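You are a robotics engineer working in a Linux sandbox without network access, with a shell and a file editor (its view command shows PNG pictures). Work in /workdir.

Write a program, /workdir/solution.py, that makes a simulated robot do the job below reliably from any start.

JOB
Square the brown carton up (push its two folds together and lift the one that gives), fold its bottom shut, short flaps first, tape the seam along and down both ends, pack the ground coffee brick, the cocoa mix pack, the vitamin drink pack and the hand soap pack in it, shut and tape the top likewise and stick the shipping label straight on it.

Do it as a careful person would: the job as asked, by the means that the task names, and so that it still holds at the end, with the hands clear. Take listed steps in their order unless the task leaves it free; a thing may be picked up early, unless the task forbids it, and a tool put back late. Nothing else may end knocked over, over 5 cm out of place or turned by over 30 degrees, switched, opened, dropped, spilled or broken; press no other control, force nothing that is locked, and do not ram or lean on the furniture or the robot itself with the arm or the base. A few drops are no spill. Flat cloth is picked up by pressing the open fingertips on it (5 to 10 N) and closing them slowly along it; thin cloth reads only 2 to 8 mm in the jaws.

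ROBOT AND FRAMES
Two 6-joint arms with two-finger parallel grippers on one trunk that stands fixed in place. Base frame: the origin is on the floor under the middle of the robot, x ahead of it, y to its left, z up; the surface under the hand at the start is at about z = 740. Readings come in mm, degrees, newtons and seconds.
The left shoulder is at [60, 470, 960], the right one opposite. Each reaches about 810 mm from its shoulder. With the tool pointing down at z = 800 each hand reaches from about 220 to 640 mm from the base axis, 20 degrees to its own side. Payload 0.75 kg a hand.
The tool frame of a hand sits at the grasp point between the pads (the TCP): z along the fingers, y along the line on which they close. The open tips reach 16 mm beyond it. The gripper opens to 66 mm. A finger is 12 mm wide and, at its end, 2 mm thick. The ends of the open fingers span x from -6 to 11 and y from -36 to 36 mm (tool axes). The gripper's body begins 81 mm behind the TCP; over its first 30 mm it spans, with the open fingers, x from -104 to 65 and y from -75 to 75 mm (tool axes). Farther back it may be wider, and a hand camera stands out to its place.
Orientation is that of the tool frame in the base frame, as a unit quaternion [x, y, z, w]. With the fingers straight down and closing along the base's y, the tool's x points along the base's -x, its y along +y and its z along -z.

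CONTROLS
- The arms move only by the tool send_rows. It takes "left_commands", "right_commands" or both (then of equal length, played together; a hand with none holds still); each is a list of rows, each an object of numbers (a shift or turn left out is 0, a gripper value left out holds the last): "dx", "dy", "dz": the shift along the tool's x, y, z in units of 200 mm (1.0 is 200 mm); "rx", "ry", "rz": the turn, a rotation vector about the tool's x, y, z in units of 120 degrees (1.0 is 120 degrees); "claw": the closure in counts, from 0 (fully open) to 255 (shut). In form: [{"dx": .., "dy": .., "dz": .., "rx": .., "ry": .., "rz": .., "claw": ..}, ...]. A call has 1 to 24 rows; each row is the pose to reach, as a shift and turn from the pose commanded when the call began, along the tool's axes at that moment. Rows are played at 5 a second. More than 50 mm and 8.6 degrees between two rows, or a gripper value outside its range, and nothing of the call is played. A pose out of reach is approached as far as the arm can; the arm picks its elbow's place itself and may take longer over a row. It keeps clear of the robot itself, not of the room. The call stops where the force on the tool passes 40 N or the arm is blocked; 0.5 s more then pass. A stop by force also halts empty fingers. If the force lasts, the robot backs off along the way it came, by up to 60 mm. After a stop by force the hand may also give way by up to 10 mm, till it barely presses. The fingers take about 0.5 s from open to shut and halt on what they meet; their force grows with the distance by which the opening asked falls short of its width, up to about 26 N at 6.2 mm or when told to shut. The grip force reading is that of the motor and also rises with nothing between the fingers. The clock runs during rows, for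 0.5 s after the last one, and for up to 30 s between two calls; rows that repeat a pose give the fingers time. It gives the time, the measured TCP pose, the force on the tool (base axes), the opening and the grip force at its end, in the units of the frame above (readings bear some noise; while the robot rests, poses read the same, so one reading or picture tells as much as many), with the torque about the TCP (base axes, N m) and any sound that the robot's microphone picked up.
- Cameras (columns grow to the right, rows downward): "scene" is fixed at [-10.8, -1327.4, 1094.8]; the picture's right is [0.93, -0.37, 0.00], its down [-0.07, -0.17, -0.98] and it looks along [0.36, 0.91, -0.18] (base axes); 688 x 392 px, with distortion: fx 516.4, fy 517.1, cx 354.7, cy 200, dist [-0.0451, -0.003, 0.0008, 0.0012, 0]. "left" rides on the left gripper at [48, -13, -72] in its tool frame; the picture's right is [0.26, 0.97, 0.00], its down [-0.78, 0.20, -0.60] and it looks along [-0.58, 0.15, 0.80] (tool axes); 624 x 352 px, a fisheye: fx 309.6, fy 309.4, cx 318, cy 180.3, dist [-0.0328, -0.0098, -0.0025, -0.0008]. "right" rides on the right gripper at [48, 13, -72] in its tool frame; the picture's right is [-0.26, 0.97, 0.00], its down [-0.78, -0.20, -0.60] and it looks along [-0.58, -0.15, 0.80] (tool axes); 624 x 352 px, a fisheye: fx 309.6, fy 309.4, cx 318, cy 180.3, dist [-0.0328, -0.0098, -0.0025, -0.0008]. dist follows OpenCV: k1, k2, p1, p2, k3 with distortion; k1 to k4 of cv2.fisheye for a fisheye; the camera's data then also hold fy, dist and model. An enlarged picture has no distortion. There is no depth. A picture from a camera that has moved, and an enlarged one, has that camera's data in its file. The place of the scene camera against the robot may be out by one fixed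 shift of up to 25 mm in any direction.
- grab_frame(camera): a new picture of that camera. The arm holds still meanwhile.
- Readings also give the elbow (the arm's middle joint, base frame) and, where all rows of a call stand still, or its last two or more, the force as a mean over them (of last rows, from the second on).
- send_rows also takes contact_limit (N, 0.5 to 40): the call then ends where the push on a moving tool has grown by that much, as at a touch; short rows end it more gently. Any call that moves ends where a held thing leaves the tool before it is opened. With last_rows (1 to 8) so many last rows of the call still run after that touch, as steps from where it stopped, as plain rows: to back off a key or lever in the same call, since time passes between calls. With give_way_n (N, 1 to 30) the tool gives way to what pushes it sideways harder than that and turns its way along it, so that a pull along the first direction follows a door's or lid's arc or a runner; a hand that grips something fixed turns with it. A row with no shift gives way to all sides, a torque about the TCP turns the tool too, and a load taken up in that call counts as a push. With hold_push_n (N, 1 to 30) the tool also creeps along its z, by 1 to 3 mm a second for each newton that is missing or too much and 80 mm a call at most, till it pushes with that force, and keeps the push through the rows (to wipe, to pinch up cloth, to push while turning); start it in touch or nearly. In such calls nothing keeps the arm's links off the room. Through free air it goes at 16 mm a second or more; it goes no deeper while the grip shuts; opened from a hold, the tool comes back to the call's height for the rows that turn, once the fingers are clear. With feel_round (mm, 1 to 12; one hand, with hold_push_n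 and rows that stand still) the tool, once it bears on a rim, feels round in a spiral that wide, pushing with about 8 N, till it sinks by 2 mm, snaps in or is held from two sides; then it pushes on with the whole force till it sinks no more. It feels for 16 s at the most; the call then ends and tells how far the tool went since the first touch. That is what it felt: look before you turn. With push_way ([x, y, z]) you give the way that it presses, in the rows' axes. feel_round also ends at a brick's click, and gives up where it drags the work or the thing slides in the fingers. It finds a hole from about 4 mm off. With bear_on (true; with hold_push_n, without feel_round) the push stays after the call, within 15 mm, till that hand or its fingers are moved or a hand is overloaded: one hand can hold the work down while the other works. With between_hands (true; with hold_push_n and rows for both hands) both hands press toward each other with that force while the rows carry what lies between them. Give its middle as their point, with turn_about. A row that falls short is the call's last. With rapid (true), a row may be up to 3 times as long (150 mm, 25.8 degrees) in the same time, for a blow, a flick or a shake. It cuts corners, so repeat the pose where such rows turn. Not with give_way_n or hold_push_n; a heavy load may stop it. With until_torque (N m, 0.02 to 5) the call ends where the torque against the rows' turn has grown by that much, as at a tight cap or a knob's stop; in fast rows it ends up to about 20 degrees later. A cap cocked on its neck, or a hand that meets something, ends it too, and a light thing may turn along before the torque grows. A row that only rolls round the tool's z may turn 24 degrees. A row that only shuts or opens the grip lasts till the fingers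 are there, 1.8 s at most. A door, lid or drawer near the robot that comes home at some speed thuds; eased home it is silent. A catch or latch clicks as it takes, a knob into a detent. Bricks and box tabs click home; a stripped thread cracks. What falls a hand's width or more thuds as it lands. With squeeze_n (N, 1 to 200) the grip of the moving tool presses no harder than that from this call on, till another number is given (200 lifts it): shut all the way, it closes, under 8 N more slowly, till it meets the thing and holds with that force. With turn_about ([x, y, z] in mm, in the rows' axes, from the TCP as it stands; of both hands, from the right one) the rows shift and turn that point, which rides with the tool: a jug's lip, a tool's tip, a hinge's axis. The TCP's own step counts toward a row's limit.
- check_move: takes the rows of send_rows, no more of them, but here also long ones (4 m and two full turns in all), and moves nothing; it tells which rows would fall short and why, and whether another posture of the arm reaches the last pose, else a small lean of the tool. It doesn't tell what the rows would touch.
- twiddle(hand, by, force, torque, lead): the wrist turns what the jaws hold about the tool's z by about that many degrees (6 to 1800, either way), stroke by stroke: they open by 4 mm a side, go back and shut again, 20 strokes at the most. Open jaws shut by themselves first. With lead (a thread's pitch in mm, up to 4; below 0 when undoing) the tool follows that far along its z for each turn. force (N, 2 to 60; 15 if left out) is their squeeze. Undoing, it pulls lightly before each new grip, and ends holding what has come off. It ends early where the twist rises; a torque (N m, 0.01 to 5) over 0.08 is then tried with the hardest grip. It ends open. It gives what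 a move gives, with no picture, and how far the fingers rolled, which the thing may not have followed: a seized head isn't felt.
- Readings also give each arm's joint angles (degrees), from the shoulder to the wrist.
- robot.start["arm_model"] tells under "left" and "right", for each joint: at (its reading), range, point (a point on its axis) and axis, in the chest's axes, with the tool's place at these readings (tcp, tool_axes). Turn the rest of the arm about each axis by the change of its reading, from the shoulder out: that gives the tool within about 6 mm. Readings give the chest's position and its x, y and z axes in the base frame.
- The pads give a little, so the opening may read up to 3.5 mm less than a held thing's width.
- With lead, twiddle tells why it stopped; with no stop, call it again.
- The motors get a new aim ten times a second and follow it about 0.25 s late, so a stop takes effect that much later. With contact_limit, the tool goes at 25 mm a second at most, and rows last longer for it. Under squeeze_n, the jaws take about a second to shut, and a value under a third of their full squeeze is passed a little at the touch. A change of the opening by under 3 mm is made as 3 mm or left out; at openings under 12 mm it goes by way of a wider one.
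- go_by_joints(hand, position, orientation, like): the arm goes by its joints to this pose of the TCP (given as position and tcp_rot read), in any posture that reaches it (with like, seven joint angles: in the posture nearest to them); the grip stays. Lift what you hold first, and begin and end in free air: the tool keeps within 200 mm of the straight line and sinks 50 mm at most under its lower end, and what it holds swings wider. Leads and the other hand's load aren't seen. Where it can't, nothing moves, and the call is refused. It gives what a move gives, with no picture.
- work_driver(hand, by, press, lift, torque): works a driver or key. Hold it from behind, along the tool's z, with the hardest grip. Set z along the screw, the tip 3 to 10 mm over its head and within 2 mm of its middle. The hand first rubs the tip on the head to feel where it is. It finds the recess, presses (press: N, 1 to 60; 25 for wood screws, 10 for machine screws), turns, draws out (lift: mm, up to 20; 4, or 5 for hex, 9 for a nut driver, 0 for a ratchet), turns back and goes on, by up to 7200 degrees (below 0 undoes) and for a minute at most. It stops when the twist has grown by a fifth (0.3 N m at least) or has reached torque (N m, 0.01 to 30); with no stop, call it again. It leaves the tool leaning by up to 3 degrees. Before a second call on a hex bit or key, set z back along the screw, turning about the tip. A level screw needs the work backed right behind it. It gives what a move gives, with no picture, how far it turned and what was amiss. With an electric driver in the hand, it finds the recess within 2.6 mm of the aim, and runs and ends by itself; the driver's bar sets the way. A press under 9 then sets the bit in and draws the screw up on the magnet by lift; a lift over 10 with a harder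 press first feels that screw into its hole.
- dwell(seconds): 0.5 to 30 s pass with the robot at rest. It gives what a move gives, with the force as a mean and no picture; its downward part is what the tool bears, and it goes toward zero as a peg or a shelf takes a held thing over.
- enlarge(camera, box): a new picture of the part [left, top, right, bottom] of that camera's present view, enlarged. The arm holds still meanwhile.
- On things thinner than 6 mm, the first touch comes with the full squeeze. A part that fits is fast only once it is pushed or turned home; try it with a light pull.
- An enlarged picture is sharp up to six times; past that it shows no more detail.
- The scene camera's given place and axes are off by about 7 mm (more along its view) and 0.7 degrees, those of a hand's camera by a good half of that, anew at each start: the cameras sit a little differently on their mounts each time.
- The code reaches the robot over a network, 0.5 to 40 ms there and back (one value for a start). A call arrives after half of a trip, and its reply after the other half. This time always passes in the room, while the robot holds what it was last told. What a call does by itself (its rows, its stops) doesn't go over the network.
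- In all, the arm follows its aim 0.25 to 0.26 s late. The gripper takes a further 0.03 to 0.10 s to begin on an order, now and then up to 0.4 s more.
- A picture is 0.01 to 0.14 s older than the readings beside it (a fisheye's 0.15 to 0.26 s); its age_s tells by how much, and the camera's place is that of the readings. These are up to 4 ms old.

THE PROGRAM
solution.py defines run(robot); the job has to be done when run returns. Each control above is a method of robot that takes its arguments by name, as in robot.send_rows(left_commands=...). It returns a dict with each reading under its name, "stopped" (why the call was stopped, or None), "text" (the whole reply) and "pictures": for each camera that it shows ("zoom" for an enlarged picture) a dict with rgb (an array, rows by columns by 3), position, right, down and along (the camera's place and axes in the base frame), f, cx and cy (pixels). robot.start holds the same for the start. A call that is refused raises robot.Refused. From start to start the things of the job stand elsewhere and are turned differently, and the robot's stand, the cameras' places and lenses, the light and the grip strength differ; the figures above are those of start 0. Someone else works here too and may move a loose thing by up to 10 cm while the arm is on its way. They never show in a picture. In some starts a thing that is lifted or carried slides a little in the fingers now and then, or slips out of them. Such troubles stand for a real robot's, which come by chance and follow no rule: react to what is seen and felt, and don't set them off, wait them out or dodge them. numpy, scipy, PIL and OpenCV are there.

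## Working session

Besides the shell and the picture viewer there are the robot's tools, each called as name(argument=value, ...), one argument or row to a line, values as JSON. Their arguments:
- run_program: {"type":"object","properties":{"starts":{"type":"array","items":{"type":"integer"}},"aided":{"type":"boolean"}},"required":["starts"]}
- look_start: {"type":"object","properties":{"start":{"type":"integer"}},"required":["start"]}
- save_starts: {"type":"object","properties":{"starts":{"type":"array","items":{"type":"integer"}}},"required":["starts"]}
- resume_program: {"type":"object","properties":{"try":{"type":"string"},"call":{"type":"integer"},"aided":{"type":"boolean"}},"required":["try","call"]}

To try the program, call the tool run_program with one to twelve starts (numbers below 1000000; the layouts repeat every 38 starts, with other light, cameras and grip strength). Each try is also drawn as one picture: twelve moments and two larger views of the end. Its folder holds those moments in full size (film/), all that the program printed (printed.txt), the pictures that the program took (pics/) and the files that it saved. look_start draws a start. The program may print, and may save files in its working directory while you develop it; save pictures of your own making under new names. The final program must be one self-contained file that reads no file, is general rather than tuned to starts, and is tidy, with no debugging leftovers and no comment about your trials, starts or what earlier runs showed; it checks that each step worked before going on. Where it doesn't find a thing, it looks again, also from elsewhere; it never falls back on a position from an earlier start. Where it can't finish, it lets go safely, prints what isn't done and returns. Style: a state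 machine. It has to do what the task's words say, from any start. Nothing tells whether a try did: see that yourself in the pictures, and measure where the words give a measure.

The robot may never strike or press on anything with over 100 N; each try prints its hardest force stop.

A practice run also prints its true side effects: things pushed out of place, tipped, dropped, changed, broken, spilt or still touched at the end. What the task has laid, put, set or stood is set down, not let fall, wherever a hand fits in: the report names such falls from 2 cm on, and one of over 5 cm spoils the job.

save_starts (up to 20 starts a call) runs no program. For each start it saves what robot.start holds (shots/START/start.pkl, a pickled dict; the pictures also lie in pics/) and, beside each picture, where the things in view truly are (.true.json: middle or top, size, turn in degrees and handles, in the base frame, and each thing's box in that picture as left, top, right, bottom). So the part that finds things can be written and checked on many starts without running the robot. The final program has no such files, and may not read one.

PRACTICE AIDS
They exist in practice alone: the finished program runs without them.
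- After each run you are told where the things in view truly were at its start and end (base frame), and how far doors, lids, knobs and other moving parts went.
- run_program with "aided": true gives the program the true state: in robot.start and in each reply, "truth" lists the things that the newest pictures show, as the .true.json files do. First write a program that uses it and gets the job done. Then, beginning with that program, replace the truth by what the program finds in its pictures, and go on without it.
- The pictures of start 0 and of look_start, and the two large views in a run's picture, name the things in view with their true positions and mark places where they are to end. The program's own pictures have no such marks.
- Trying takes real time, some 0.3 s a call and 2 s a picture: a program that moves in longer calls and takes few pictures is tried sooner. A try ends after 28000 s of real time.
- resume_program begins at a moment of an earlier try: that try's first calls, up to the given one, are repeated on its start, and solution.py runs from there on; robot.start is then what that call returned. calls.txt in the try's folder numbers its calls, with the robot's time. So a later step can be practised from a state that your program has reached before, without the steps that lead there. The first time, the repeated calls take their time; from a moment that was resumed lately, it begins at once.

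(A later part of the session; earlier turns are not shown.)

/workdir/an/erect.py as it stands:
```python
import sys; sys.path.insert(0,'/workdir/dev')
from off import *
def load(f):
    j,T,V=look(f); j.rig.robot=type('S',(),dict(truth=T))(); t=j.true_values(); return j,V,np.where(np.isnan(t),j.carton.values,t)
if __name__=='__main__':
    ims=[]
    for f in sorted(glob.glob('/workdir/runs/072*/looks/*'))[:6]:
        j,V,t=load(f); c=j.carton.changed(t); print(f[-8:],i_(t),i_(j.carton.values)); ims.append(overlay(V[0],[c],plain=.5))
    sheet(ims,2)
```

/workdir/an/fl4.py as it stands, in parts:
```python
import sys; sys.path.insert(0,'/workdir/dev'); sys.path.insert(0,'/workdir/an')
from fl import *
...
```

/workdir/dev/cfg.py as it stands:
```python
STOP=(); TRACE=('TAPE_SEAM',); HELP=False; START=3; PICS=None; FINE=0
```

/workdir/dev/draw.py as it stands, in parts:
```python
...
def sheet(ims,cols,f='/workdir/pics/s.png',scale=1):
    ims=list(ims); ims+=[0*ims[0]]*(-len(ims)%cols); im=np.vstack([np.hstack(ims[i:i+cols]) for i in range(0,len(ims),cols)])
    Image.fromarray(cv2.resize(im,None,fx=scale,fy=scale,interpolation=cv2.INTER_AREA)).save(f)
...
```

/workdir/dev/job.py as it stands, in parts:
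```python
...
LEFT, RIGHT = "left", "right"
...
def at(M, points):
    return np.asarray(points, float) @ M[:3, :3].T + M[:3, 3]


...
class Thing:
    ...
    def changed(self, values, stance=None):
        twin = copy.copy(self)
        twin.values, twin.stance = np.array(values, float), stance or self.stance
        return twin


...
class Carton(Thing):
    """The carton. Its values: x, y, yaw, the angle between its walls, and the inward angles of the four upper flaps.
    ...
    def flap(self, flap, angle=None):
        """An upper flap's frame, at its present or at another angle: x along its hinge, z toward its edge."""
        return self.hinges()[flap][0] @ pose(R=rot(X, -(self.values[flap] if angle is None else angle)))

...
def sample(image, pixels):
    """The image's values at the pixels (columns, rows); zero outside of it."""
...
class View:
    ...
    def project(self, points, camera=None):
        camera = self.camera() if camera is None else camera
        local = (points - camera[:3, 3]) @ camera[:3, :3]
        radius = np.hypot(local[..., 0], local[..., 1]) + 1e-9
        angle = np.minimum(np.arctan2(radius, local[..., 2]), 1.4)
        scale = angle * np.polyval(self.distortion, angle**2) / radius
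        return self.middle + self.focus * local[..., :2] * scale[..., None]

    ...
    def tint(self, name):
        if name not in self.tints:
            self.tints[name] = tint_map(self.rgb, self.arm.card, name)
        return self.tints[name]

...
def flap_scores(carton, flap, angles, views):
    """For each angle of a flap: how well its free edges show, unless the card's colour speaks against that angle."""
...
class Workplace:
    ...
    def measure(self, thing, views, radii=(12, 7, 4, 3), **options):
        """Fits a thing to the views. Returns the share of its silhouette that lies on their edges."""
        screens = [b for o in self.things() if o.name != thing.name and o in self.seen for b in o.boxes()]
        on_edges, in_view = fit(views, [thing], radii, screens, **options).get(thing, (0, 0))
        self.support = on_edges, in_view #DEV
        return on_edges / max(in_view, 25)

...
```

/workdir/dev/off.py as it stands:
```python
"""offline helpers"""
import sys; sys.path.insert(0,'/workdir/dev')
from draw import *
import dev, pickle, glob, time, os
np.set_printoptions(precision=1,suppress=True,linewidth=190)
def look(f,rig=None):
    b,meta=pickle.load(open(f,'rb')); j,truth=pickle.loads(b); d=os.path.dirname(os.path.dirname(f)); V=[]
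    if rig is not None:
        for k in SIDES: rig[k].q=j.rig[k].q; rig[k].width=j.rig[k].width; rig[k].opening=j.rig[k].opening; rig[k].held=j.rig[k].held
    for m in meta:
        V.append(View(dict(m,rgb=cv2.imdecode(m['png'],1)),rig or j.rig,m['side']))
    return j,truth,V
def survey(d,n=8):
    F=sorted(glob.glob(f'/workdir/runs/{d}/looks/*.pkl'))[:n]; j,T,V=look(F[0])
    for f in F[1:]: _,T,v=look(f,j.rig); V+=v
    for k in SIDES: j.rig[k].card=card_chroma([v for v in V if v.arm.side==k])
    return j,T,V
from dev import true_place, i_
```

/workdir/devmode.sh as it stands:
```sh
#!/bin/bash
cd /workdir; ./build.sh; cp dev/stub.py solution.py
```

```bash
cd /workdir && ./devmode.sh && echo "STOP=('FETCH_GUN',); TRACE=('FOLD_SHORT_FLAPS',); HELP=False; START=3; PICS=None; FINE=0" > dev/cfg.py; sed -n 1,330p src/d_sight.py
```

```text
3009 dev/job.py


# ---------------------------------------------------------------------------------------------
# Measuring in pictures
# ---------------------------------------------------------------------------------------------

def above(value, limit, softness):
    return np.clip(0.5 + (value - limit) / softness, 0, 1)


def chroma(rgb):
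    logs = np.log(rgb + 4)
    return logs[..., 0] - logs[..., 1], logs[..., 1] - logs[..., 2]


def card_chroma(views, carton=None):
    """The carton's colour as one camera shows it: the densest bright tan in its pictures, or on the flat carton."""
    rgb = np.concatenate([view.rgb.reshape(-1, 3) for view in views])
    if carton:
        points = at(carton.frame(), list(itertools.product(range(-100, 251, 5), range(-115, 116, 5), [10])))
        rgb = np.concatenate([sample(view.rgb, view.project(points[view.sees(points)])) for view in views])
    rgb = rgb[(rgb[:, 0] > 110) & (rgb[:, 0] < 248)]
    tans = (0.13, 0.33), (0.26, 0.44)
    counts, a_bins, b_bins = np.histogram2d(*chroma(rgb), (40, 36), tans, weights=rgb[:, 1] ** 2)
    i, j = np.unravel_index(cv2.GaussianBlur(counts, (0, 0), 1.5).argmax(), counts.shape)
    return (a_bins[i] + 0.0025, b_bins[j] + 0.0025) if counts.any() else views[0].arm.card


def tint_map(rgb, card, tint):
    """How much each pixel has the named colour, 0 to 1. Colours are told relative to the carton's."""
    a, b = chroma(rgb)
    burnt = rgb.min(2) > 235
    a, b, light = np.where(burnt, -0.21, a - card[0]), np.where(burnt, -0.31, b - card[1]), rgb.max(2)
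    redness = a - 0.75 * b
    border = 0.2 * b + 0.17 - 0.22 * above(rgb[..., 0], 243, 10)    # of yellow and orange; glare cuts the red off
    tests = {
        "card": lambda: (above(0.06, redness, 0.04), above(b, -0.11, 0.05), above(0.2, b, 0.1), above(a, -0.26, 0.1)),
        "wood": lambda: (above(redness, 0.06, 0.04), above(0.32, redness, 0.1),
                         above(0.22, b, 0.1), above(b, -0.3, 0.1)),
        "yellow": lambda: (above(-0.15, redness, 0.06), above(b, 0.1, 0.1),
                           above(border, a, 0.05), above(a, -0.28, 0.08)),
        "orange": lambda: (above(b, 0.11, 0.06), above(a, border, 0.05), above(b + 0.22, a, 0.1)),
        "tape": lambda: (above(b, 0.11, 0.06), above(a, 0.2 * b - 0.05, 0.05), above(b + 0.15, a, 0.1)),
        "purple": lambda: (above(-0.5, b, 0.15), above(redness, 0.33, 0.1)),
        "green": lambda: (above(-0.36, a, 0.15), above(b, -0.3, 0.1)),
        "red": lambda: (above(redness, 0.5, 0.2), above(0.25, b, 0.1), above(b, -0.5, 0.1)),
        "white": lambda: (above(-0.19, b, 0.06), above(-0.12, a, 0.06), above(a, -0.36, 0.06), above(light, 160, 40)),
    }[tint]()
    result = np.prod(tests + (above(light, 30, 20),), axis=0).astype(np.float32)
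    return result if tint in ("card", "wood", "red") else without_lettering(result)


def without_lettering(shares):
    """Fills each patch of a tint up to its convex hull."""
    mask = cv2.morphologyEx((shares > 0.5).astype(np.uint8), cv2.MORPH_OPEN, np.ones((3, 3)))
    mask = cv2.morphologyEx(mask, cv2.MORPH_CLOSE, cv2.getStructuringElement(cv2.MORPH_ELLIPSE, (9, 9)))
    filled = np.zeros_like(shares)
    for patch in cv2.findContours(mask, cv2.RETR_EXTERNAL, cv2.CHAIN_APPROX_SIMPLE)[0]:
        cv2.fillConvexPoly(filled, cv2.convexHull(patch), 1)
    return np.maximum(shares, cv2.erode(filled, np.ones((3, 3))))


def sample(image, pixels):
    """The image's values at the pixels (columns, rows); zero outside of it."""
    shape, count = pixels.shape[:-1], pixels.size // 2
    grid = np.zeros((-(-max(count, 1) // 1000) * 1000, 2), np.float32)
    grid[:count] = np.clip(pixels.reshape(-1, 2), -9, 9999)
    values = cv2.remap(image, grid.reshape(-1, 1000, 2), None, cv2.INTER_LINEAR)
    return values.reshape(-1, *image.shape[2:])[:count].reshape(shape + image.shape[2:])


class View:
    """A picture of a hand's camera, with where the arms stood for it."""

    def __init__(self, picture, rig, side):
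        self.arm, self.q = rig[side], rig[side].q.copy()
        self.rgb = cv2.GaussianBlur(picture["rgb"].astype(np.float32), (0, 0), 0.7)
        self.focus, self.middle = vec(picture["f"], picture["fy"]), vec(picture["cx"], picture["cy"])
        self.distortion = np.r_[picture["dist"][::-1], 1]
        self.jitter = np.zeros(6)
        self.tints = {}
        self.free = self.free_pixels(rig)

    def camera(self, errors=None, jitter=None):
        jitter = self.jitter if jitter is None else jitter
        errors = self.arm.errors if errors is None else errors
        return camera_pose(self.arm.side, self.q, errors) @ pose(jitter[:3], turn_matrix(jitter[3:]))

    def eye(self):
        return self.camera()[:3, 3]

    def project(self, points, camera=None):
        camera = self.camera() if camera is None else camera
        local = (points - camera[:3, 3]) @ camera[:3, :3]
        radius = np.hypot(local[..., 0], local[..., 1]) + 1e-9
        angle = np.minimum(np.arctan2(radius, local[..., 2]), 1.4)
        scale = angle * np.polyval(self.distortion, angle**2) / radius
        return self.middle + self.focus * local[..., :2] * scale[..., None]

    def rays(self, pixels):
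        flat = (pixels - self.middle) / self.focus
        radius = np.linalg.norm(flat, axis=-1) + 1e-9
        angle = np.minimum(radius, 1.2)
        for _ in range(8):
            angle = np.minimum(radius / np.polyval(self.distortion, angle**2), 1.4)
        local = np.concatenate([flat * (np.sin(angle) / radius)[..., None], np.cos(angle)[..., None]], -1)
        return local @ self.camera()[:3, :3].T

    def free_pixels(self, rig):
        """1 where the picture shows neither the robot nor the lens's rim."""
        height, width = self.rgb.shape[:2]
        grid = np.stack(np.meshgrid(np.arange(2, width, 4), np.arange(2, height, 4)), -1).astype(float)
        opening = max(self.arm.width, 0)
        screens = finger_boxes(self.arm.tool(), opening, 2) + rig[other(self.arm.side)].own_boxes()
        covered = hidden(self.eye(), self.eye() + 500 * self.rays(grid).reshape(-1, 3), screens).reshape(grid.shape[:2])
        covered |= np.linalg.norm(grid - self.middle, axis=-1) > 303
        covered = cv2.dilate(covered.astype(np.uint8), np.ones((3, 3)))
        return cv2.resize(1 - covered, (width, height), interpolation=cv2.INTER_NEAREST).astype(np.float32)

    def tint(self, name):
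        if name not in self.tints:
            self.tints[name] = tint_map(self.rgb, self.arm.card, name)
        return self.tints[name]

    def contrast(self):
        """How sharply the picture changes at each pixel, 0 to 1."""
        if "contrast" not in self.tints:
            logs = np.log(self.rgb + 25)
            slope = np.sqrt((cv2.Sobel(logs, -1, 1, 0) ** 2 + cv2.Sobel(logs, -1, 0, 1) ** 2).mean(2))
            self.tints["contrast"] = cv2.GaussianBlur(np.minimum(slope, 1), (0, 0), 0.8)
        return self.tints["contrast"]

    def sees(self, points, screens=()):
        return (sample(self.free, self.project(points)) > 0.99) & ~hidden(self.eye(), points, screens)


def contour(piece, eye, spacing):
    """Points on a part's outline as the eye sees it, with the outline's direction, in the part's frame."""
    half, local = piece.half, at(inv(piece.place), eye)
    if piece.kind == "disc":
        angles = np.linspace(0, 2 * np.pi, max(12, int(2 * np.pi * half[0] / spacing)), endpoint=False)
        ring = np.column_stack([np.cos(angles), np.sin(angles), 0 * angles])
        return ring * half[0] + Z * half[2] * np.sign(local[2]), np.cross(Z, ring)
    points, ways, thin = [], [], int(np.argmin(half))
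    for k in range(3):
        i, j = (k + 1) % 3, (k + 2) % 3
        count = max(1, round(2 * half[k] / spacing))
        for si, sj in ((1, 1), (1, -1), (-1, 1), (-1, -1)):
            if piece.kind == "solid":
                shown = (si * local[i] > half[i]) != (sj * local[j] > half[j])
            else:
                shown = k != thin and (si if thin == i else sj) * local[thin] > 0
            if shown:
                edge = np.zeros((count, 3))
                edge[:, i], edge[:, j] = si * half[i], sj * half[j]
                edge[:, k] = ((np.arange(count) + 0.5) / count * 2 - 1) * half[k]
                points.append(edge)
                ways.append(np.tile(np.eye(3)[k], (count, 1)))
    return (np.concatenate(points), np.concatenate(ways)) if points else (np.zeros((0, 3)), np.zeros((0, 3)))


class Outline:
    """The visible outline of one thing in one view, as points that are tied to its parts."""

    def __init__(self, view, thing, screens, spacing=9):
        self.view, self.thing = view, thing
        camera, parts = view.camera(), thing.parts(thing.values)
        eye = camera[:3, 3]
        found = [(i, *contour(p, eye, max(3, spacing * norm(p.place[:3, 3] - eye) / 310)))
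                 for i, p in enumerate(parts) if p.kind]
        self.owner = np.concatenate([np.full(len(points), i) for i, points, _ in found])
        self.local = np.concatenate([points for _, points, _ in found])
        places = np.array([p.place for p in parts])[self.owner]
        points = self.points(parts)
        ways = np.einsum("nij,nj->ni", places[:, :3, :3], np.concatenate([ways for _, _, ways in found]))
        outward = np.cross(ways, points - eye)
        outward /= np.linalg.norm(outward, axis=1, keepdims=True) + 1e-9
        outward *= np.where(((points - places[:, :3, 3]) * outward).sum(1) < 0, -1, 1)[:, None]
        own = [(p.place, p.half) for p in parts if p.kind != "disc"]
        keep = view.sees(points + 0.7 * outward, own + list(screens)) & (np.linalg.norm(points - eye, axis=1) < 650)
        self.owner, self.local, self.outward = self.owner[keep], self.local[keep], outward[keep]
        points, ways = points[keep], ways[keep]
        tinted = [(p.place, p.half) for p in parts if p.kind]
        self.outer = ~hidden(eye, eye + 9 * (points + 5 * self.outward - eye), tinted)
        self.pixels = view.project(points, camera)
        along = view.project(points + ways, camera) - self.pixels
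        along /= np.linalg.norm(along, axis=1, keepdims=True) + 1e-9
        self.normals = np.column_stack([-along[:, 1], along[:, 0]])
        flip = ((view.project(points + self.outward, camera) - self.pixels) * self.normals).sum(1) < 0
        self.normals[flip] *= -1

    def points(self, parts):
        places = np.array([p.place for p in parts])[self.owner]
        return np.einsum("nij,nj->ni", places[:, :3, :3], self.local) + places[:, :3, 3]

    def edges(self, radius, plain):
        """For each point, how far outward the picture's edge lies (pixels), and whether one was found.

        An edge is a change of colour where the thing's tint ends; plain is the weight of other changes.
        """
        step = 0.5 if radius < 8 else 1.0
        side = round(3 / step)
        offsets = step * np.arange(-round(radius / step) - side, round(radius / step) + side + 1)
        grid = self.pixels[:, None] + offsets[:, None] * self.normals[:, None]
        along = (self.normals[:, ::-1] * (1, -1))[:, None]
        colours = sum(sample(self.view.rgb, grid + k * along) for k in (-1.5, 0, 1.5)) / 3
        tints = np.cumsum(sample(self.view.tint(self.thing.tint), grid), 1)
        free = sample(self.view.free, grid) > 0.99
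        count = len(offsets) - 2 * side

        def moved(array, by):
            return array[:, side + by:side + by + count]

        near = max(1, round(0.5 / step))
        change = np.linalg.norm(moved(colours, near) - moved(colours, -near), axis=2) / (2 * near * step)
        change /= moved(colours, 0).mean(2) + 30
        ending = (moved(tints, -1) - moved(tints, -side) - moved(tints, side - 1) + moved(tints, 0)) / (side - 1)
        window = 1 - 0.5 * (offsets[side:-side] / radius) ** 2
        score = np.sqrt(change) * (plain + np.maximum(ending, 0)) * window * (moved(free, -side) & moved(free, side))
        rows, best = np.arange(len(score)), score.argmax(1)
        found = (score[rows, best] > 0.05) & (change[rows, best] > 0.025) & (best > 0) & (best < count - 1)
        for _ in range(2):
            best = np.clip(best, 1, count - 2)
            best = best - 1 + np.column_stack([change[rows, best + k] for k in (-1, 0, 1)]).argmax(1)
        best = np.clip(best, 1, count - 2)
        a, b, c = (change[rows, best + k] for k in (-1, 0, 1))
        return offsets[side + best] + step * np.clip(0.5 * (a - c) / np.minimum(a - 2 * b + c, -1e-9), -1, 1), found


ERROR_DOUBT = np.r_[[2.5] * 6, [15] * 3, [3.5] * 3, [0.45] * 3]
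JITTER_DOUBT = vec(0.4, 0.4, 0.4, 0.08, 0.08, 0.08)
VARIATION = 0.02


def varied(values):
    """Copies of the values, each with one of them a little greater."""
    return values + VARIATION * np.eye(len(values))


def fit(views, things, radii, screens=(), calibrate=False, plain=0.0):
    """Moves the things, and with calibrate the arms' errors too, till their outlines lie on the pictures' edges.

    Returns, for each thing, how many points of its silhouette lie on an edge and how many are in view.
    """
    arms = list(dict.fromkeys(view.arm for view in views)) if calibrate else []
    blocks = [(thing, "values", thing.values.copy(), thing.doubt()) for thing in things]
    blocks += [(arm, "errors", np.zeros(15), ERROR_DOUBT) for arm in arms]
    blocks += [(view, "jitter", np.zeros(6), JITTER_DOUBT) for view in views]
    ends = np.cumsum([len(block[2]) for block in blocks])
    columns = {block[0]: np.arange(end - len(block[2]), end) for block, end in zip(blocks, ends)}
    expected, doubt = (np.concatenate([block[i] for block in blocks]) for i in (2, 3))
    support = {}
    for radius in radii:
        now = np.concatenate([getattr(owner, name) for owner, name, _, _ in blocks])
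        variants = {thing: [thing.parts(values) for values in (thing.values, *varied(thing.values))]
                    for thing in things}
        slopes, misses, support = [], [], {thing: np.zeros(2, int) for thing in things}
        for view in views:
            camera = view.camera()
            cameras = list(zip(columns[view], (view.camera(jitter=jitter) for jitter in varied(view.jitter))))
            if calibrate:
                cameras += zip(columns[view.arm], (view.camera(errors) for errors in varied(view.arm.errors)))
            for thing in things:
                others = [(p.place, p.half) for o in things if o is not thing for p in variants[o][0]]
                outline = Outline(view, thing, others + list(screens))
                if len(outline.pixels) < 4:
                    continue
                offsets, found = outline.edges(radius, plain)
                support[thing] += (outline.outer & found & (np.abs(offsets) < 1.5)).sum(), outline.outer.sum()
                points = outline.points(variants[thing][0])
                moves = [(column, view.project(points, moved)) for column, moved in cameras]
                moves += [(column, view.project(outline.points(parts), camera))
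                          for column, parts in zip(columns[thing], variants[thing][1:])]
                slope = np.zeros((len(points), len(now)))
                for column, pixels in moves:
                    slope[:, column] = ((pixels - outline.pixels) * outline.normals).sum(1) / VARIATION
                slopes.append(slope[found] * doubt)
                misses.append(offsets[found])
        if not slopes:
            break
        A, b, noise = np.concatenate(slopes), np.concatenate(misses), max(0.7, radius / 4)
        back = (expected - now) / np.maximum(doubt, 1e-9)
        change, weights = np.zeros(len(now)), np.ones(len(b))
        for widen in (3, 2, 1, 1, 1):
            weights = 1 / (1 + ((b - A @ change) / (noise * widen)) ** 2) / (2 * noise) ** 2
            change = np.linalg.solve(A.T @ (A * weights[:, None]) + np.eye(len(now)), A.T @ (weights * b) + back)
        for owner, name, _, _ in blocks:
            setattr(owner, name, (now + change * doubt)[columns[owner]])
    return support


Area = namedtuple("Area", "x y step")
WHOLE_TABLE = Area(np.arange(120, 860, 4.0), np.arange(-900, 760, 4.0), 4.0)


def area_round(place, radius, step=3.0):
    return Area(*(np.arange(middle - radius, middle + radius, step) for middle in place[:2]), step)


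def cells_of(area, height):
    return np.stack(np.meshgrid(area.x, area.y, [height], indexing="ij"), -1)[:, :, 0]


def top_view(views, tint, height, area, screens=()):
    """A map of the level plane at this height: how much each cell has the tint, and by how many views it is seen."""
    points = cells_of(area, height).reshape(-1, 3)
    total, count = np.zeros((2, len(points)))
    for view in views:
        near = np.flatnonzero(np.linalg.norm(points - view.eye(), axis=1) < 2.6 * (view.eye()[2] - height))
        near = near[view.sees(points[near], screens)]
        total[near] += sample(view.tint(tint), view.project(points[near]))
        count[near] += 1
    return (total / np.maximum(count, 1)).reshape(len(area.x), -1), count.reshape(len(area.x), -1)


def find(thing, views, area, taken=()):
    """Puts the thing where its footprint best matches the views from above. Returns the match, up to 1.

    Its middle is not looked for in the boxes that are taken.
    """
    shares, count = top_view(views, thing.tint, thing.top, area)
    shares *= np.minimum(count, 2) / min(2, len(views))
    allowed = np.all([distances(cells_of(area, TABLE + 10), *b) > 0 for b in taken], 0)
    parts = sorted(thing.parts(np.r_[0, 0, 0, thing.values[3:]]), key=lambda p: p.place[2, 3] + p.half[2])
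    corners = skin([(p.place, p.half) for p in parts if p.kind], 500)
    middle = np.r_[(corners.min(0) + corners.max(0))[:2] / 2, 0]
    cells = int(np.linalg.norm((corners - middle)[:, :2], axis=1).max() / area.step) + 6
    grid = cells_of(Area(*[np.arange(-cells, cells + 1) * area.step] * 2, area.step), 0)
    best = -1
    for yaw in range(0, thing.period, 5):
```

run_program(
  starts=[131],
  aided=true,
)

```text
start 131: the program ran to its end; ended at 561 s after 353 calls; force stops 0; side effects: none; picture: runs/140_start131/film.png
truly, at the start (base frame, mm): brown carton middle [404.0, -144.0, 742.0], turned -105.0 degrees; ground coffee brick middle [481.0, 189.0, 760.0], turned -108.0 degrees; brown carton inside top [361.0, -133.0, 818.0], turned -105.0 degrees; cocoa mix pack middle [291.0, 173.0, 758.0], turned 89.0 degrees; vitamin drink pack middle [412.0, 71.0, 755.0], turned 70.0 degrees; hand soap pack middle [387.0, 225.0, 755.0], turned -101.0 degrees; shipping label middle [611.0, 62.0, 815.0], turned -56.0 degrees; brown carton left wall middle [413.0, -110.0, 748.0], turned to 2.0 degrees (shut 90.0, open 0.0); brown carton left bottom flap middle [331.0, -89.0, 748.0], turned to 0.0 degrees (shut 90.0, open 0.0); brown carton front bottom flap middle [318.0, -122.0, 742.0], turned to 0.0 degrees (shut 90.0, open 0.0); brown carton back wall middle [366.0, -289.0, 751.0], turned to 178.0 degrees (shut 90.0, open 0.0); brown carton left top flap middle [495.0, -132.0, 748.0], turned to 0.0 degrees (shut 90.0, open 0.0); brown carton front top flap middle [490.0, -167.0, 742.0], turned to 0.0 degrees (shut 90.0, open 0.0); brown carton back bottom flap middle [280.0, -266.0, 751.0], turned to 0.0 degrees (shut 90.0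, open 0.0); brown carton back top flap middle [452.0, -312.0, 751.0], turned to 0.0 degrees (shut 90.0, open 0.0); brown carton right bottom flap middle [275.0, -301.0, 744.0], turned to -0.0 degrees (shut 90.0, open 0.0)
truly, at the end (base frame, mm): brown carton middle [394.0, 2.0, 866.0], turned 164.0 degrees; ground coffee brick middle [560.0, 374.0, 760.0], turned 150.0 degrees; brown carton inside top [373.0, -72.0, 911.0], turned 164.0 degrees; cocoa mix pack middle [525.0, 267.0, 758.0], turned 150.0 degrees; vitamin drink pack middle [420.0, 374.0, 755.0], turned 120.0 degrees; hand soap pack middle [316.0, 374.0, 755.0], turned -31.0 degrees; shipping label middle [611.0, 62.0, 815.0], turned -56.0 degrees; brown carton back bottom flap middle [340.0, -164.0, 950.0], turned to -32.0 degrees (shut 90.0, open 0.0); brown carton back wall middle [345.0, -144.0, 866.0], turned to 92.6 degrees (shut 90.0, open 0.0); brown carton left bottom flap middle [443.0, -91.0, 927.0], turned to 69.5 degrees (shut 90.0, open 0.0); red tape gun middle [509.0, -557.0, 769.0], turned 21.0 degrees; brown carton left wall middle [477.0, -102.0, 866.0], turned to 87.4 degrees (shut 90.0, open 0.0); brown carton front bottom flap middle [399.0, 21.0, 950.0], turned to -31.5 degrees (shut 90.0, open 0.0); brown carton back top flap middle [345.0, -143.0, 778.0], turned to 1.4 degrees (shut 90.0, open 0.0); brown carton right bottom flap middle [262.0, -40.0, 951.0], turned to -0.0 degrees (shut 90.0, open 0.0); brown carton left top flap middle [477.0, -102.0, 782.0], turned to 0.0 degrees (shut 90.0, open 0.0)
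truly, parts that move: brown carton left wall turns from 90 (shut) to 0 (open) degrees: 2 at the start, 2 to 135 on the way, 87.4 at the end; brown carton left bottom flap turns from 90 (shut) to 0 (open) degrees: 0 at the start, 0 to 134.8 on the way, 69.5 at the end; brown carton front bottom flap turns from 90 (shut) to 0 (open) degrees: 0 at the start, -53.3 to 0.1 on the way, -31.5 at the end; brown carton back wall turns from 90 (shut) to 0 (open) degrees: 178 at the start, 45 to 178 on the way, 92.6 at the end; brown carton left top flap turns from 90 (shut) to 0 (open) degrees: 0 at the start, 0 to 0 on the way, 0 at the end; brown carton front top flap turns from 90 (shut) to 0 (open) degrees: 0 at the start, 0 to 1.3 on the way, 0 at the end; brown carton back bottom flap turns from 90 (shut) to 0 (open) degrees: 0 at the start, -53 to 0.3 on the way, -32 at the end; brown carton back top flap turns from 90 (shut) to 0 (open) degrees: 0 at the start, -3.7 to 1.5 on the way, 1.4 at the end
```

```bash
cd /workdir && grep -n -E "insp|FOLD|SPREAD|RECOV" runs/140_start131/out.txt | cut -c1-170 | tail -32; ls runs/140_start131/looks | tail -14 | tr '\n' ' '; sed -n 345,402p src/d_sight.py; sed -n 176,288p src/b_things.py
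```

```text
36:  223 insp 0.71 tube [371,-138,-93,78,0,0,0,0] err [-5,-4,1,1,0,0,0,0] 
39:  240 insp 0.73 uptur [376,-67,-18,75,-1,0,-1,0] err [-3,0,0,0,-1,0,-1,-1] 
40:240 t=393 SPREAD_FLAPS
41:  246 insp 0.76 uptur [376,-67,-18,76,-2,-1,-1,1] err [-4,0,0,0,-2,-1,-1,1] 
42:258 t=422 FOLD_SHORT_FLAPS
45:  264 insp 0.81 uptur [375,-67,-17,89,-2,-1,-33,-35] err [-4,0,0,0,-2,-1,-1,-3] 
53:271 t=443 FOLD_SHORT_FLAPS
56:  277 insp 0.73 uptur [368,-71,-16,88,9,1,-29,-35] err [-2,0,0,0,-60,1,2,-3] 
61:FOLD_SHORT_FLAPS: the right hand has no flap in its jaws
62:281 t=458 RECOVER
63:288 t=468 FOLD_SHORT_FLAPS
66:  294 insp 0.70 uptur [366,-71,-16,87,22,0,-33,-35] err [-4,0,0,0,-48,0,-2,-3] 
71:FOLD_SHORT_FLAPS: the right hand has no flap in its jaws
72:298 t=481 RECOVER
73:305 t=492 FOLD_SHORT_FLAPS
76:  311 insp 0.70 uptur [366,-71,-15,87,23,0,-34,-35] err [-3,0,1,0,-47,0,-2,-3] 
81:FOLD_SHORT_FLAPS: the right hand has no flap in its jaws
82:315 t=506 RECOVER
83:322 t=515 FOLD_SHORT_FLAPS
86:  328 insp 0.76 uptur [366,-71,-16,87,34,-1,-34,-35] err [-3,0,0,0,-35,-1,-2,-3] 
91:FOLD_SHORT_FLAPS: the right hand has no flap in its jaws
92:332 t=529 RECOVER
93:339 t=540 FOLD_SHORT_FLAPS
96:  345 insp 0.71 uptur [366,-71,-16,88,22,-2,-34,-35] err [-4,0,0,0,-47,-2,-2,-3] 
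101:FOLD_SHORT_FLAPS: the right hand has no flap in its jaws
0243.pkl 0246.pkl 0261.pkl 0264.pkl 0274.pkl 0277.pkl 0291.pkl 0294.pkl 0308.pkl 0311.pkl 0325.pkl 0328.pkl 0342.pkl 0345.pkl 
def glimpse(thing, views, taken):
    """The place on the table, outside of the boxes that are taken, at which most of the thing's tint has shown."""
    cells = cells_of(WHOLE_TABLE, TABLE + 10)
    shares = sum(top_view([view], thing.tint, thing.top, WHOLE_TABLE)[0] for view in views)
    shares *= np.all([distances(cells, *b) > 0 for b in taken], 0)
    return cells.reshape(-1, 3)[cv2.GaussianBlur(shares, (0, 0), 8).argmax(), :2]


def search(thing, views):
    """The thing's values with the place, anywhere near its last one, at which its silhouette best covers its tint."""
    shifts = range(-140, 141, 20)
    spots = thing.values[:3] + np.array(list(itertools.product(shifts, shifts, range(-48, 49, 12))))
    corners = at(inv(thing.frame()), thing.landmarks())
    points, cover = np.array([at(flat_pose(*spot), corners) for spot in spots]), np.zeros(len(spots))
    for view in views:
        gains = ((2 * view.tint(thing.tint) - 1) * view.free)[::4, ::4]
        for i, pixels in enumerate((view.project(points) / 4).round().astype(np.int32)):
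            cover[i] += (gains * cv2.fillConvexPoly(np.zeros(gains.shape, np.uint8), cv2.convexHull(pixels), 1)).sum()
    return np.r_[spots[cover.argmax()], thing.values[3:]]


def flap_scores(carton, flap, angles, views):
    """For each angle of a flap: how well its free edges show, unless the card's colour speaks against that angle."""
    half, boxes = carton.hinges()[flap][1] / 2 - 3, carton.boxes()
    rim = [(x, 0, Carton.FLAP) for x in np.arange(-half, half, 3)]
    rim += [(x, 0, z) for x in (-half, half) for z in range(30, Carton.FLAP, 5)]
    face = list(itertools.product(np.linspace(8 - half, half - 8, 9), [0], range(8, Carton.FLAP, 12)))
    frames, own = np.array([carton.flap(flap, angle) for angle in angles]), 3 * (flap - Carton.FAR) + 1
    screens, edges, cover = boxes[::3] + (boxes[7::3] if flap < Carton.LEFT_FLAP else []), 1, 0
    rims, faces = (np.array([at(M, points) for M in frames]) for points in (rim, face))
    for view in views:
        shown = view.sees(rims.reshape(-1, 3), screens).reshape(len(angles), -1)
        edges *= ((sample(view.contrast(), view.project(rims)) * shown).sum(1) + 4.5) / (shown.sum(1) + 15)
        eye, points = view.eye(), faces.reshape(-1, 3)
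        usual = np.where(hidden(eye, eye + 3 * (points - eye), boxes[:own] + boxes[own + 1:]), 1, 0.5)
        gains = (sample(view.tint("card"), view.project(points)) - usual) * view.sees(points, screens)
        cover += gains.reshape(len(angles), -1).mean(1) * np.abs(frames[:, :3, 1] @ unit(eye - faces.mean((0, 1))))
    return edges * (cover > cover.max() - 0.25)


def scanned_flaps(carton, views):
    """The standing carton's values, with each upper flap at another angle if it shows clearly better there."""
    twin = carton.changed(carton.values)
    for flap in (Carton.LEFT_FLAP, Carton.RIGHT_FLAP, Carton.FAR, Carton.NEAR):
        angles = np.arange(-46, 92 if flap < Carton.LEFT_FLAP else 62, 2)
        scores = flap_scores(twin, flap, angles, views)
        present = scores[np.abs(angles - twin.values[flap]) < 8].max(initial=0)
        if scores.max() > 1.3 * present and (scores.max() > 0.45 ** len(views) or present == 0):
            twin.values[flap] = angles[scores.argmax()]
    return twin.values


def roll_shows(gun, view):
    """Whether the gun's roll shows where it should: its red hub beside the handle, or, on edge, its tape on top."""
    if gun.stance == "on edge":
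        top = [rot(Z, angle) @ vec(0, 50, across) for angle in range(-30, 71, 20) for across in (-10, 10)]
        top = at(gun.frame() @ Gun.ROLL, top)
    Lying, its frame is under the front wall's middle, with x toward the fold that gives and y toward the top
    flaps. Standing, it is under the carton's middle, with x along the seam, away from the robot.
    """

    name, tint, top, period, grasp = "carton", "card", TABLE + 10, 180, (0.8, 8)
    LENGTH, WIDTH, HEIGHT, FLAP, BOARD, FLOOR = 220, 150, 101, 76, 3.6, 7.6
    WALL, FAR, NEAR, LEFT_FLAP, RIGHT_FLAP = 3, 4, 5, 6, 7
    LONG_FLAP = {LEFT: LEFT_FLAP, RIGHT: RIGHT_FLAP}

    def __init__(self):
        super().__init__(0, 0, 0, 2, 0, 0, 0, 0)
        self.stance = "flat"    # then "tube" (lying), "upturned" (standing on its top flaps) and "upright"

    def lies(self):
        return self.stance in ("flat", "tube")

    def shut(self):
        return min(self.values[self.LEFT_FLAP:]) >= 90

    def rim(self):
        """The height of the upper long flaps' hinges over the table."""
        return self.HEIGHT + (2.5 if self.stance == "upright" else self.FLAP)

    def mouth(self, values=None):
        """The frame in the middle between the upper long flaps' hinges, or, lying, between the bottom flaps'."""
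        values = self.values if values is None else values
        if not self.lies():
            return self.frame(values) @ pose(self.rim() * Z)
        s, c = sincos(values[self.WALL])
        middle = (c * self.WIDTH / 2, -self.HEIGHT / 2, self.BOARD + s * self.WIDTH / 2)
        return self.frame(values) @ pose(middle, rot(X, 90))

    def doubt(self):
        if self.lies():
            return vec(40, 40, 20, 0 if self.stance == "flat" else 20, 0, 0, 0, 0)
        return np.r_[40, 40, 20, 6, [0] * 4 if self.shut() else [20] * 4]

    def hinges(self, values=None):
        """For each upper flap, its hinge's frame (x along it, y inward, z up) and its wall's length."""
        values = self.values if values is None else values
        s, c = sincos(values[self.WALL])
        along, across, mouth = X * self.LENGTH / 2, vec(c, s, 0) * self.WIDTH / 2, self.mouth(values)
        sides = {self.FAR: (along - 4 * Z, across), self.NEAR: (-along - 4 * Z, -across),
                 self.LEFT_FLAP: (across, -along), self.RIGHT_FLAP: (-across, along)}
        return {flap: (mouth @ pose(middle, aim(Z, half)) @ pose(-self.BOARD / 2 * Y), 2 * norm(half))
                for flap, (middle, half) in sides.items()}

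    def flap(self, flap, angle=None):
        """An upper flap's frame, at its present or at another angle: x along its hinge, z toward its edge."""
        return self.hinges()[flap][0] @ pose(R=rot(X, -(self.values[flap] if angle is None else angle)))

    def label_place(self):
        """The label's frame where it is to stick: in the middle of the left top flap."""
        return self.mouth() @ pose((0, 39, 2.3))

    def moved(self, spot, stance=None, wall=None, flaps=None):
        """The carton as it would be at another spot (x, y, yaw) or in another shape."""
        return self.changed(np.r_[spot, self.values[self.WALL] if wall is None else wall,
                                  self.values[self.FAR:] if flaps is None else flaps], stance)

    def centred(self, middle, yaw):
        """The flat carton with the middle of its outline at this place."""
        return self.moved((*(middle[:2] - rot(Z, yaw)[:2, 0] * self.WIDTH / 2), yaw))

    def reversed(self):
        """The flat carton that has the same outline, but lies the other way round."""
        return self.centred(self.middle(), wrap(self.values[2] + 180))

    def parts(self, values):
        parts, board = [], span(self.BOARD)
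        for flap, (hinge, length) in self.hinges(values).items():
            height = self.HEIGHT - (0 if length > self.WIDTH + 1 else 8)
            upper = hinge @ pose(R=rot(X, -values[flap]))
            lower = hinge @ pose(-height * Z, rot(X, 90 if self.stance == "upright" else 0))
            parts += [part(hinge, span(length), board, (-height, 0), "sheet", self.tint),
                      part(upper, span(length - 6), board, (0, self.FLAP), "sheet", self.tint),
                      part(lower, span(length - 6), board, (-self.FLAP, 0), "sheet", self.tint)]
        return parts


class Held(Thing):
    """A thing in a hand. Its values are the shift and turn, in the tool's frame, by which it has slid."""

    def __init__(self, thing, arm, taken):
        super().__init__(*np.zeros(6))
        self.thing, self.arm, self.taken, self.name, self.tint = thing, arm, taken, thing.name, thing.tint

    def in_tool(self, values=None):
        values = self.values if values is None else values
        return pose(values[:3], turn_matrix(values[3:])) @ self.taken

    def frame(self, values=None):
        return self.arm.tool() @ self.in_tool(values)

    def hand_for(self, M):
        """The tool pose that brings the thing's frame to M."""
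        return M @ inv(self.in_tool())

    def parts(self, values):
        M = self.frame(values) @ inv(self.thing.frame())
        return [p._replace(place=M @ p.place) for p in self.thing.parts(self.thing.values)]

    def swept_boxes(self):
        """Its boxes as it is held, and as it may come to hang."""
        return self.boxes() + self.boxes(np.r_[self.values[:4], self.thing.pivot, self.values[5]])

    def doubt(self):
        return vec(8, 2, 8, 3, 10, 3)

    def release(self):
        """The thing stays where it is now."""
        self.thing.values[:3] = *self.frame()[:2, 3], yaw_of(self.frame())
        self.arm.held = None
```

```bash
cd /workdir && cat an/insp.py; cat an/fl4.py | head -50; cat dev/draw.py | head -40; ls -d runs/1[1-3]*/looks | wc -l; nproc; cat > /tmp/f1.py <<'E'
import sys; sys.path.insert(0,'/workdir/dev')
from off import *
j,T,V=look('runs/140_start131/looks/0274.pkl'); j2,T,V2=look('runs/140_start131/looks/0277.pkl'); V+=V2
c=j2.carton; print(c.values, j2.rig[RIGHT].card)
tw=c.changed(c.values); print(j2.measure(tw,V,(30,20,12,7,4,3),plain=0.15), tw.values)
ang=np.arange(-46,92,2)
sc=flap_scores(tw,Carton.FAR,ang,V); print(dict(zip(ang.tolist(),np.round(sc,2).tolist())))
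ims=[]
for v in V:
    ims.append(v.rgb.astype(np.uint8)); ims.append((np.dstack([v.tint('card')]*3)*255).astype(np.uint8))
    p=v.project(at(tw.flap(Carton.FAR,69),[(0,0,40),(-30,0,20),(30,0,60)])); print(sample(v.rgb,p).round())
sheet(ims,2)
E
python3 /tmp/f1.py
```

```text
import sys,re; sys.path.insert(0,'/workdir/an')
from erect import *
def cases(pat):
    for d in sorted(glob.glob('/workdir/runs/'+pat)):
        st=''
        for l in open(d+'/out.txt'):
            m=re.match(r'\d+ t=\d+ (\w+)',l)
            if m: st=m[1]
            m=re.match(r' +(\d+) inspected',l)
            if m: yield d.split('/')[-1],st,f'{d}/looks/{int(m[1]):04d}.pkl'
if __name__=='__main__':
    ims=[]
    for d,st,f in cases('084_start[013]*'):
        if st not in ('FOLD_SHORT_FLAPS','PACK'): continue
        j,V,t=load(f); c=j.carton.changed(j.carton.values); p=c.values.copy(); sh=j.measure(c,V,(30,20,12,7,4,3),plain=.15)
        if abs(c.values-t)[6]>12: print(d,i_(t),f[-8:-4],'prior',i_(p-t),'fit',i_(c.values-t),j.support)
        if abs(c.values-t)[6]>12: ims.append(overlay(V[0],[c],plain=.15))
    sheet(ims[:4],2)
import sys; sys.path.insert(0,'/workdir/dev'); sys.path.insert(0,'/workdir/an')
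from fl import *
from multiprocessing import Pool
def one(r):
    o=[]; k=0
    for n,j,V,t in data(r):
        c=j.carton; t=np.where(np.isnan(t),c.values,t)
        if np.abs(t[:2]-c.values[:2]).max()>200: continue
        tw=c.changed(t); Job.measure(j,tw,V,(12,7,4,3),plain=0.15); k+=1
        for name,fl in (('true',tw.values[4:]),('fold',(70,70,48,48)),('open',(0,0,-33,-33))):
            u=tw.changed(np.r_[tw.values[:4],fl]); val=scanned_flaps(u,V)
            if np.abs(val-t)[4:].max()>14: o.append(f"{r[4:]} {n} {c.stance[:4]} from {name} true {i_(t[4:])} got {i_(val[4:])}")
    return r,k,o
if __name__=='__main__':
    for r,k,o in Pool(2).imap(one,sys.argv[1:]):
        print(r,k,'bad',Counter(l.split()[4] for l in o)); print('\n'.join([l for l in o if 'from true' in l][:6]+[l for l in o if 'from true' not in l][:3]))
from job import *
from PIL import Image
def overlay(view,things,scale=1,screens=(),radius=4,plain=0,tint=None):
    im=view.rgb.copy()
    if tint: im=im*.4+view.tint(tint)[...,None]*150
    im[cv2.Canny(view.free.astype(np.uint8)*255,1,2)>0]=(0,0,255)
    im=cv2.resize(im.clip(0,255).astype(np.uint8),None,fx=scale,fy=scale,interpolation=cv2.INTER_CUBIC)
    for t in things:
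        o=Outline(view,t,[b for u in things if u is not t for b in u.boxes()]+list(screens))
        if len(o.pixels)<4: continue
        off,ok=o.edges(radius,plain)
        for p,d,k in zip(o.pixels,off,ok): cv2.circle(im,tuple(int(x) for x in np.round((p+.5)*scale-.5)),1,(0,255,0) if k and abs(d)<1.5 else (255,0,255),-1)
    return im
def sheet(ims,cols,f='/workdir/pics/s.png',scale=1):
    ims=list(ims); ims+=[0*ims[0]]*(-len(ims)%cols); im=np.vstack([np.hstack(ims[i:i+cols]) for i in range(0,len(ims),cols)])
    Image.fromarray(cv2.resize(im,None,fx=scale,fy=scale,interpolation=cv2.INTER_AREA)).save(f)
def ortho(views,z,screens=()):
    P=np.stack(np.meshgrid(np.arange(1000,50,-4.),np.arange(800,-1000,-4.),[z],indexing='ij'),-1)[:,:,0]; S=[]
    for v in views:
        c=sample(v.rgb,v.project(P)); c[~v.sees(P.reshape(-1,3),screens).reshape(P.shape[:2])]=np.nan; S.append(c)
    import warnings
    with warnings.catch_warnings():
        warnings.simplefilter('ignore'); im=np.nan_to_num(np.nanmedian(S,0)).astype(np.uint8)
    for x in range(100,1000,100): im[(1000-x)//4,::4]=255
    for y in range(-900,800,100): im[::4 if y else 1,(800-y)//4]=255
    return im
83
2
[374.7 -66.7 -17.1  88.6  75.   -1.2 -32.7 -35.2] (np.float64(0.21250000000000002), np.float64(0.2625))Traceback (most recent call last):
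  File "/tmp/f1.py", line 5, in <module>
    tw=c.changed(c.values); print(j2.measure(tw,V,(30,20,12,7,4,3),plain=0.15), tw.values)
                                  ~~~~~~~~~~^^^^^^^^^^^^^^^^^^^^^^^^^^^^^^^^^^
  File "/workdir/dev/dev.py", line 22, in measure
    v0=thing.values.copy(); ok=Job.measure(s,thing,views,*a,**k); T=s.rig.robot.truth; e=''
                                                                    ^^^^^^^^^^^^^^^^^
AttributeError: 'NoneType' object has no attribute 'truth'
```

View /workdir/pics/s.png

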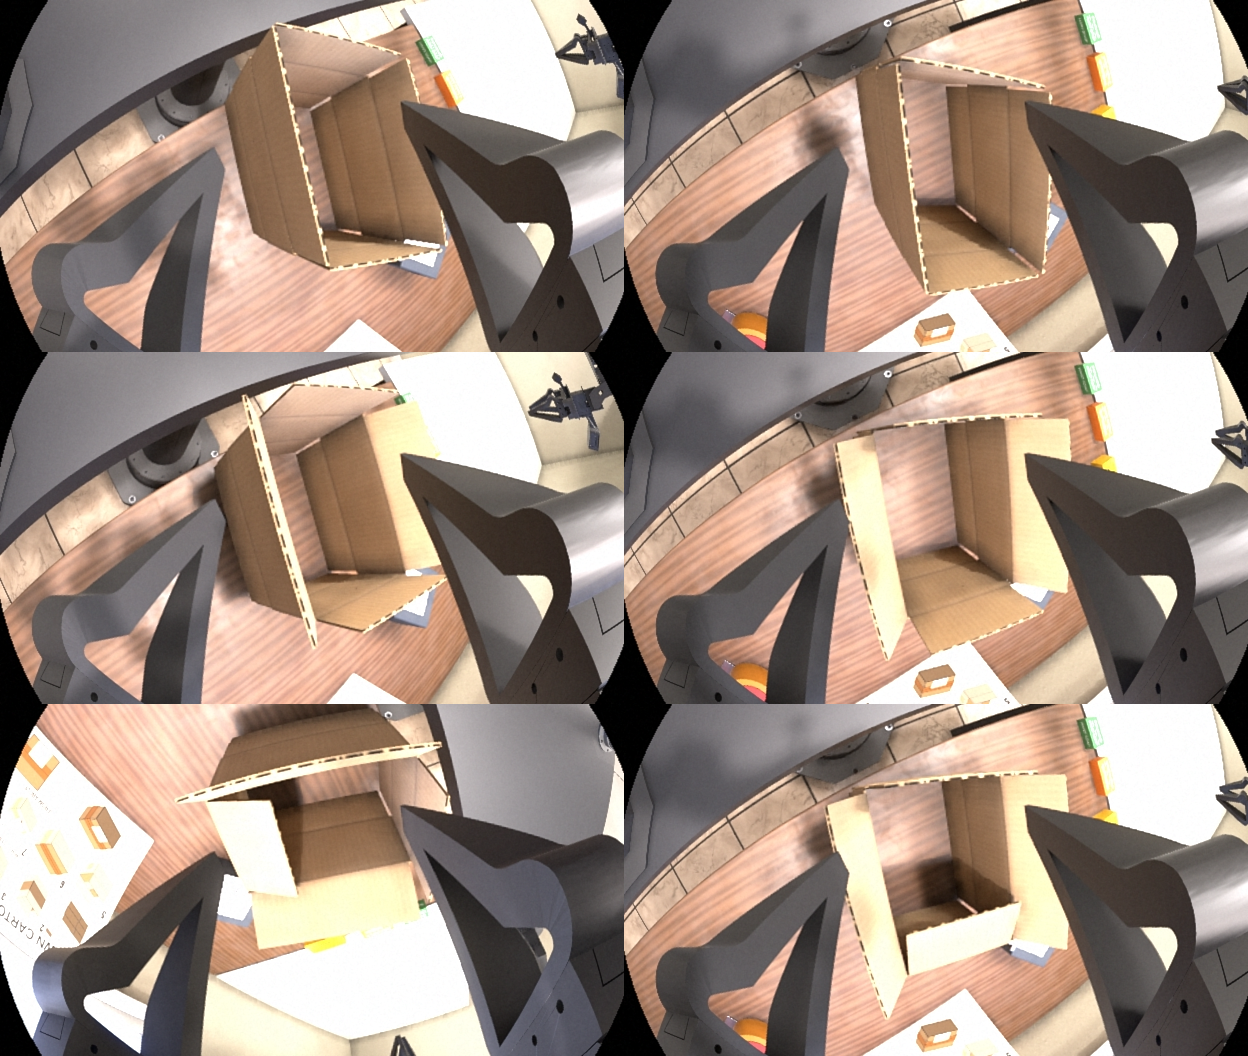

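```bash
cd /workdir && sed -i 's/j2.measure(tw/Job.measure(j2,tw/' /tmp/f1.py && python3 /tmp/f1.py; cat an/fl.py | head -30
```

```text
[374.7 -66.7 -17.1  88.6  75.   -1.2 -32.7 -35.2] (np.float64(0.21250000000000002), np.float64(0.2625))
0.8032258064516129 [367.3 -71.1 -15.8  87.5  72.2   1.8 -29.2 -34.9]
{-46: 0.06, -44: 0.06, -42: 0.06, -40: 0.06, -38: 0.06, -36: 0.06, -34: 0.06, -32: 0.06, -30: 0.07, -28: 0.07, -26: 0.07, -24: 0.07, -22: 0.08, -20: 0.07, -18: 0.06, -16: 0.06, -14: 0.05, -12: 0.05, -10: 0.05, -8: 0.05, -6: 0.05, -4: 0.06, -2: 0.06, 0: 0.06, 2: 0.05, 4: 0.04, 6: 0.04, 8: 0.08, 10: 0.11, 12: 0.06, 14: 0.03, 16: 0.03, 18: 0.02, 20: 0.02, 22: 0.02, 24: 0.02, 26: 0.02, 28: 0.02, 30: 0.02, 32: 0.02, 34: 0.02, 36: 0.02, 38: 0.02, 40: 0.03, 42: 0.01, 44: 0.01, 46: 0.01, 48: 0.01, 50: 0.0, 52: 0.0, 54: 0.0, 56: 0.0, 58: 0.0, 60: 0.0, 62: 0.0, 64: 0.0, 66: 0.0, 68: 0.0, 70: 0.0, 72: 0.0, 74: 0.0, 76: 0.0, 78: 0.0, 80: 0.0, 82: 0.0, 84: 0.0, 86: 0.0, 88: 0.0, 90: 0.0}
[[255. 255. 252.]
 [255. 255. 254.]
 [254. 255. 254.]]
[[255. 255. 244.]
 [254. 254. 242.]
 [254. 253. 248.]]
import sys; sys.path.insert(0,'/workdir/dev')
from off import *
def pairs(r):
    F=sorted(glob.glob(f'runs/{r}/looks/*')); L=[int(l.split()[0]) for l in open(f'runs/{r}/out.txt') if ' insp ' in l]
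    for n in L:
        i=[k for k,f in enumerate(F) if int(f[-8:-4])==n][0]; yield n,F[i-1],F[i]
def data(r):
    for n,f1,f2 in pairs(r):
        j=pickle.loads(pickle.load(open(f2,'rb'))[0])[0]
        if j.carton.lies() or j.carton.shut(): continue
        j,T,V=look(f1); _,T,v=look(f2,j.rig); V+=v; j.rig.robot=type('S',(),dict(truth=T)); yield n,j,V,j.true_values()
def scan(c,flap,V,angles):
    S=[]
    for a in angles:
        tw=c.changed(c.values); tw.values[flap]=a; good=tot=0
        for v in V:
            o=Outline(v,tw,[],6); m=o.owner==3*(flap-4)+1
            if not m.any(): continue
            for k in ('pixels','normals'): setattr(o,k,getattr(o,k)[m])
            off,f=o.edges(3,0.5); g=(f&(np.abs(off)<2)); good+=g.sum(); tot+=m.sum()
        S.append((good,tot))
    return np.array(S)
if __name__=='__main__':
  A=np.arange(-20,96,4)
  for r in sys.argv[1:]:
    for n,j,V,t in data(r):
        c=j.carton; tw=c.changed(c.values); sh=Job.measure(j,tw,V,(30,20,12,7,4,3),plain=0.15)
        if sh<0.55: tw=c.changed(search(c,V)); sh=Job.measure(j,tw,V,(30,20,12,7,4,3),plain=0.15)
        o=''
        for fl in (4,5):
```

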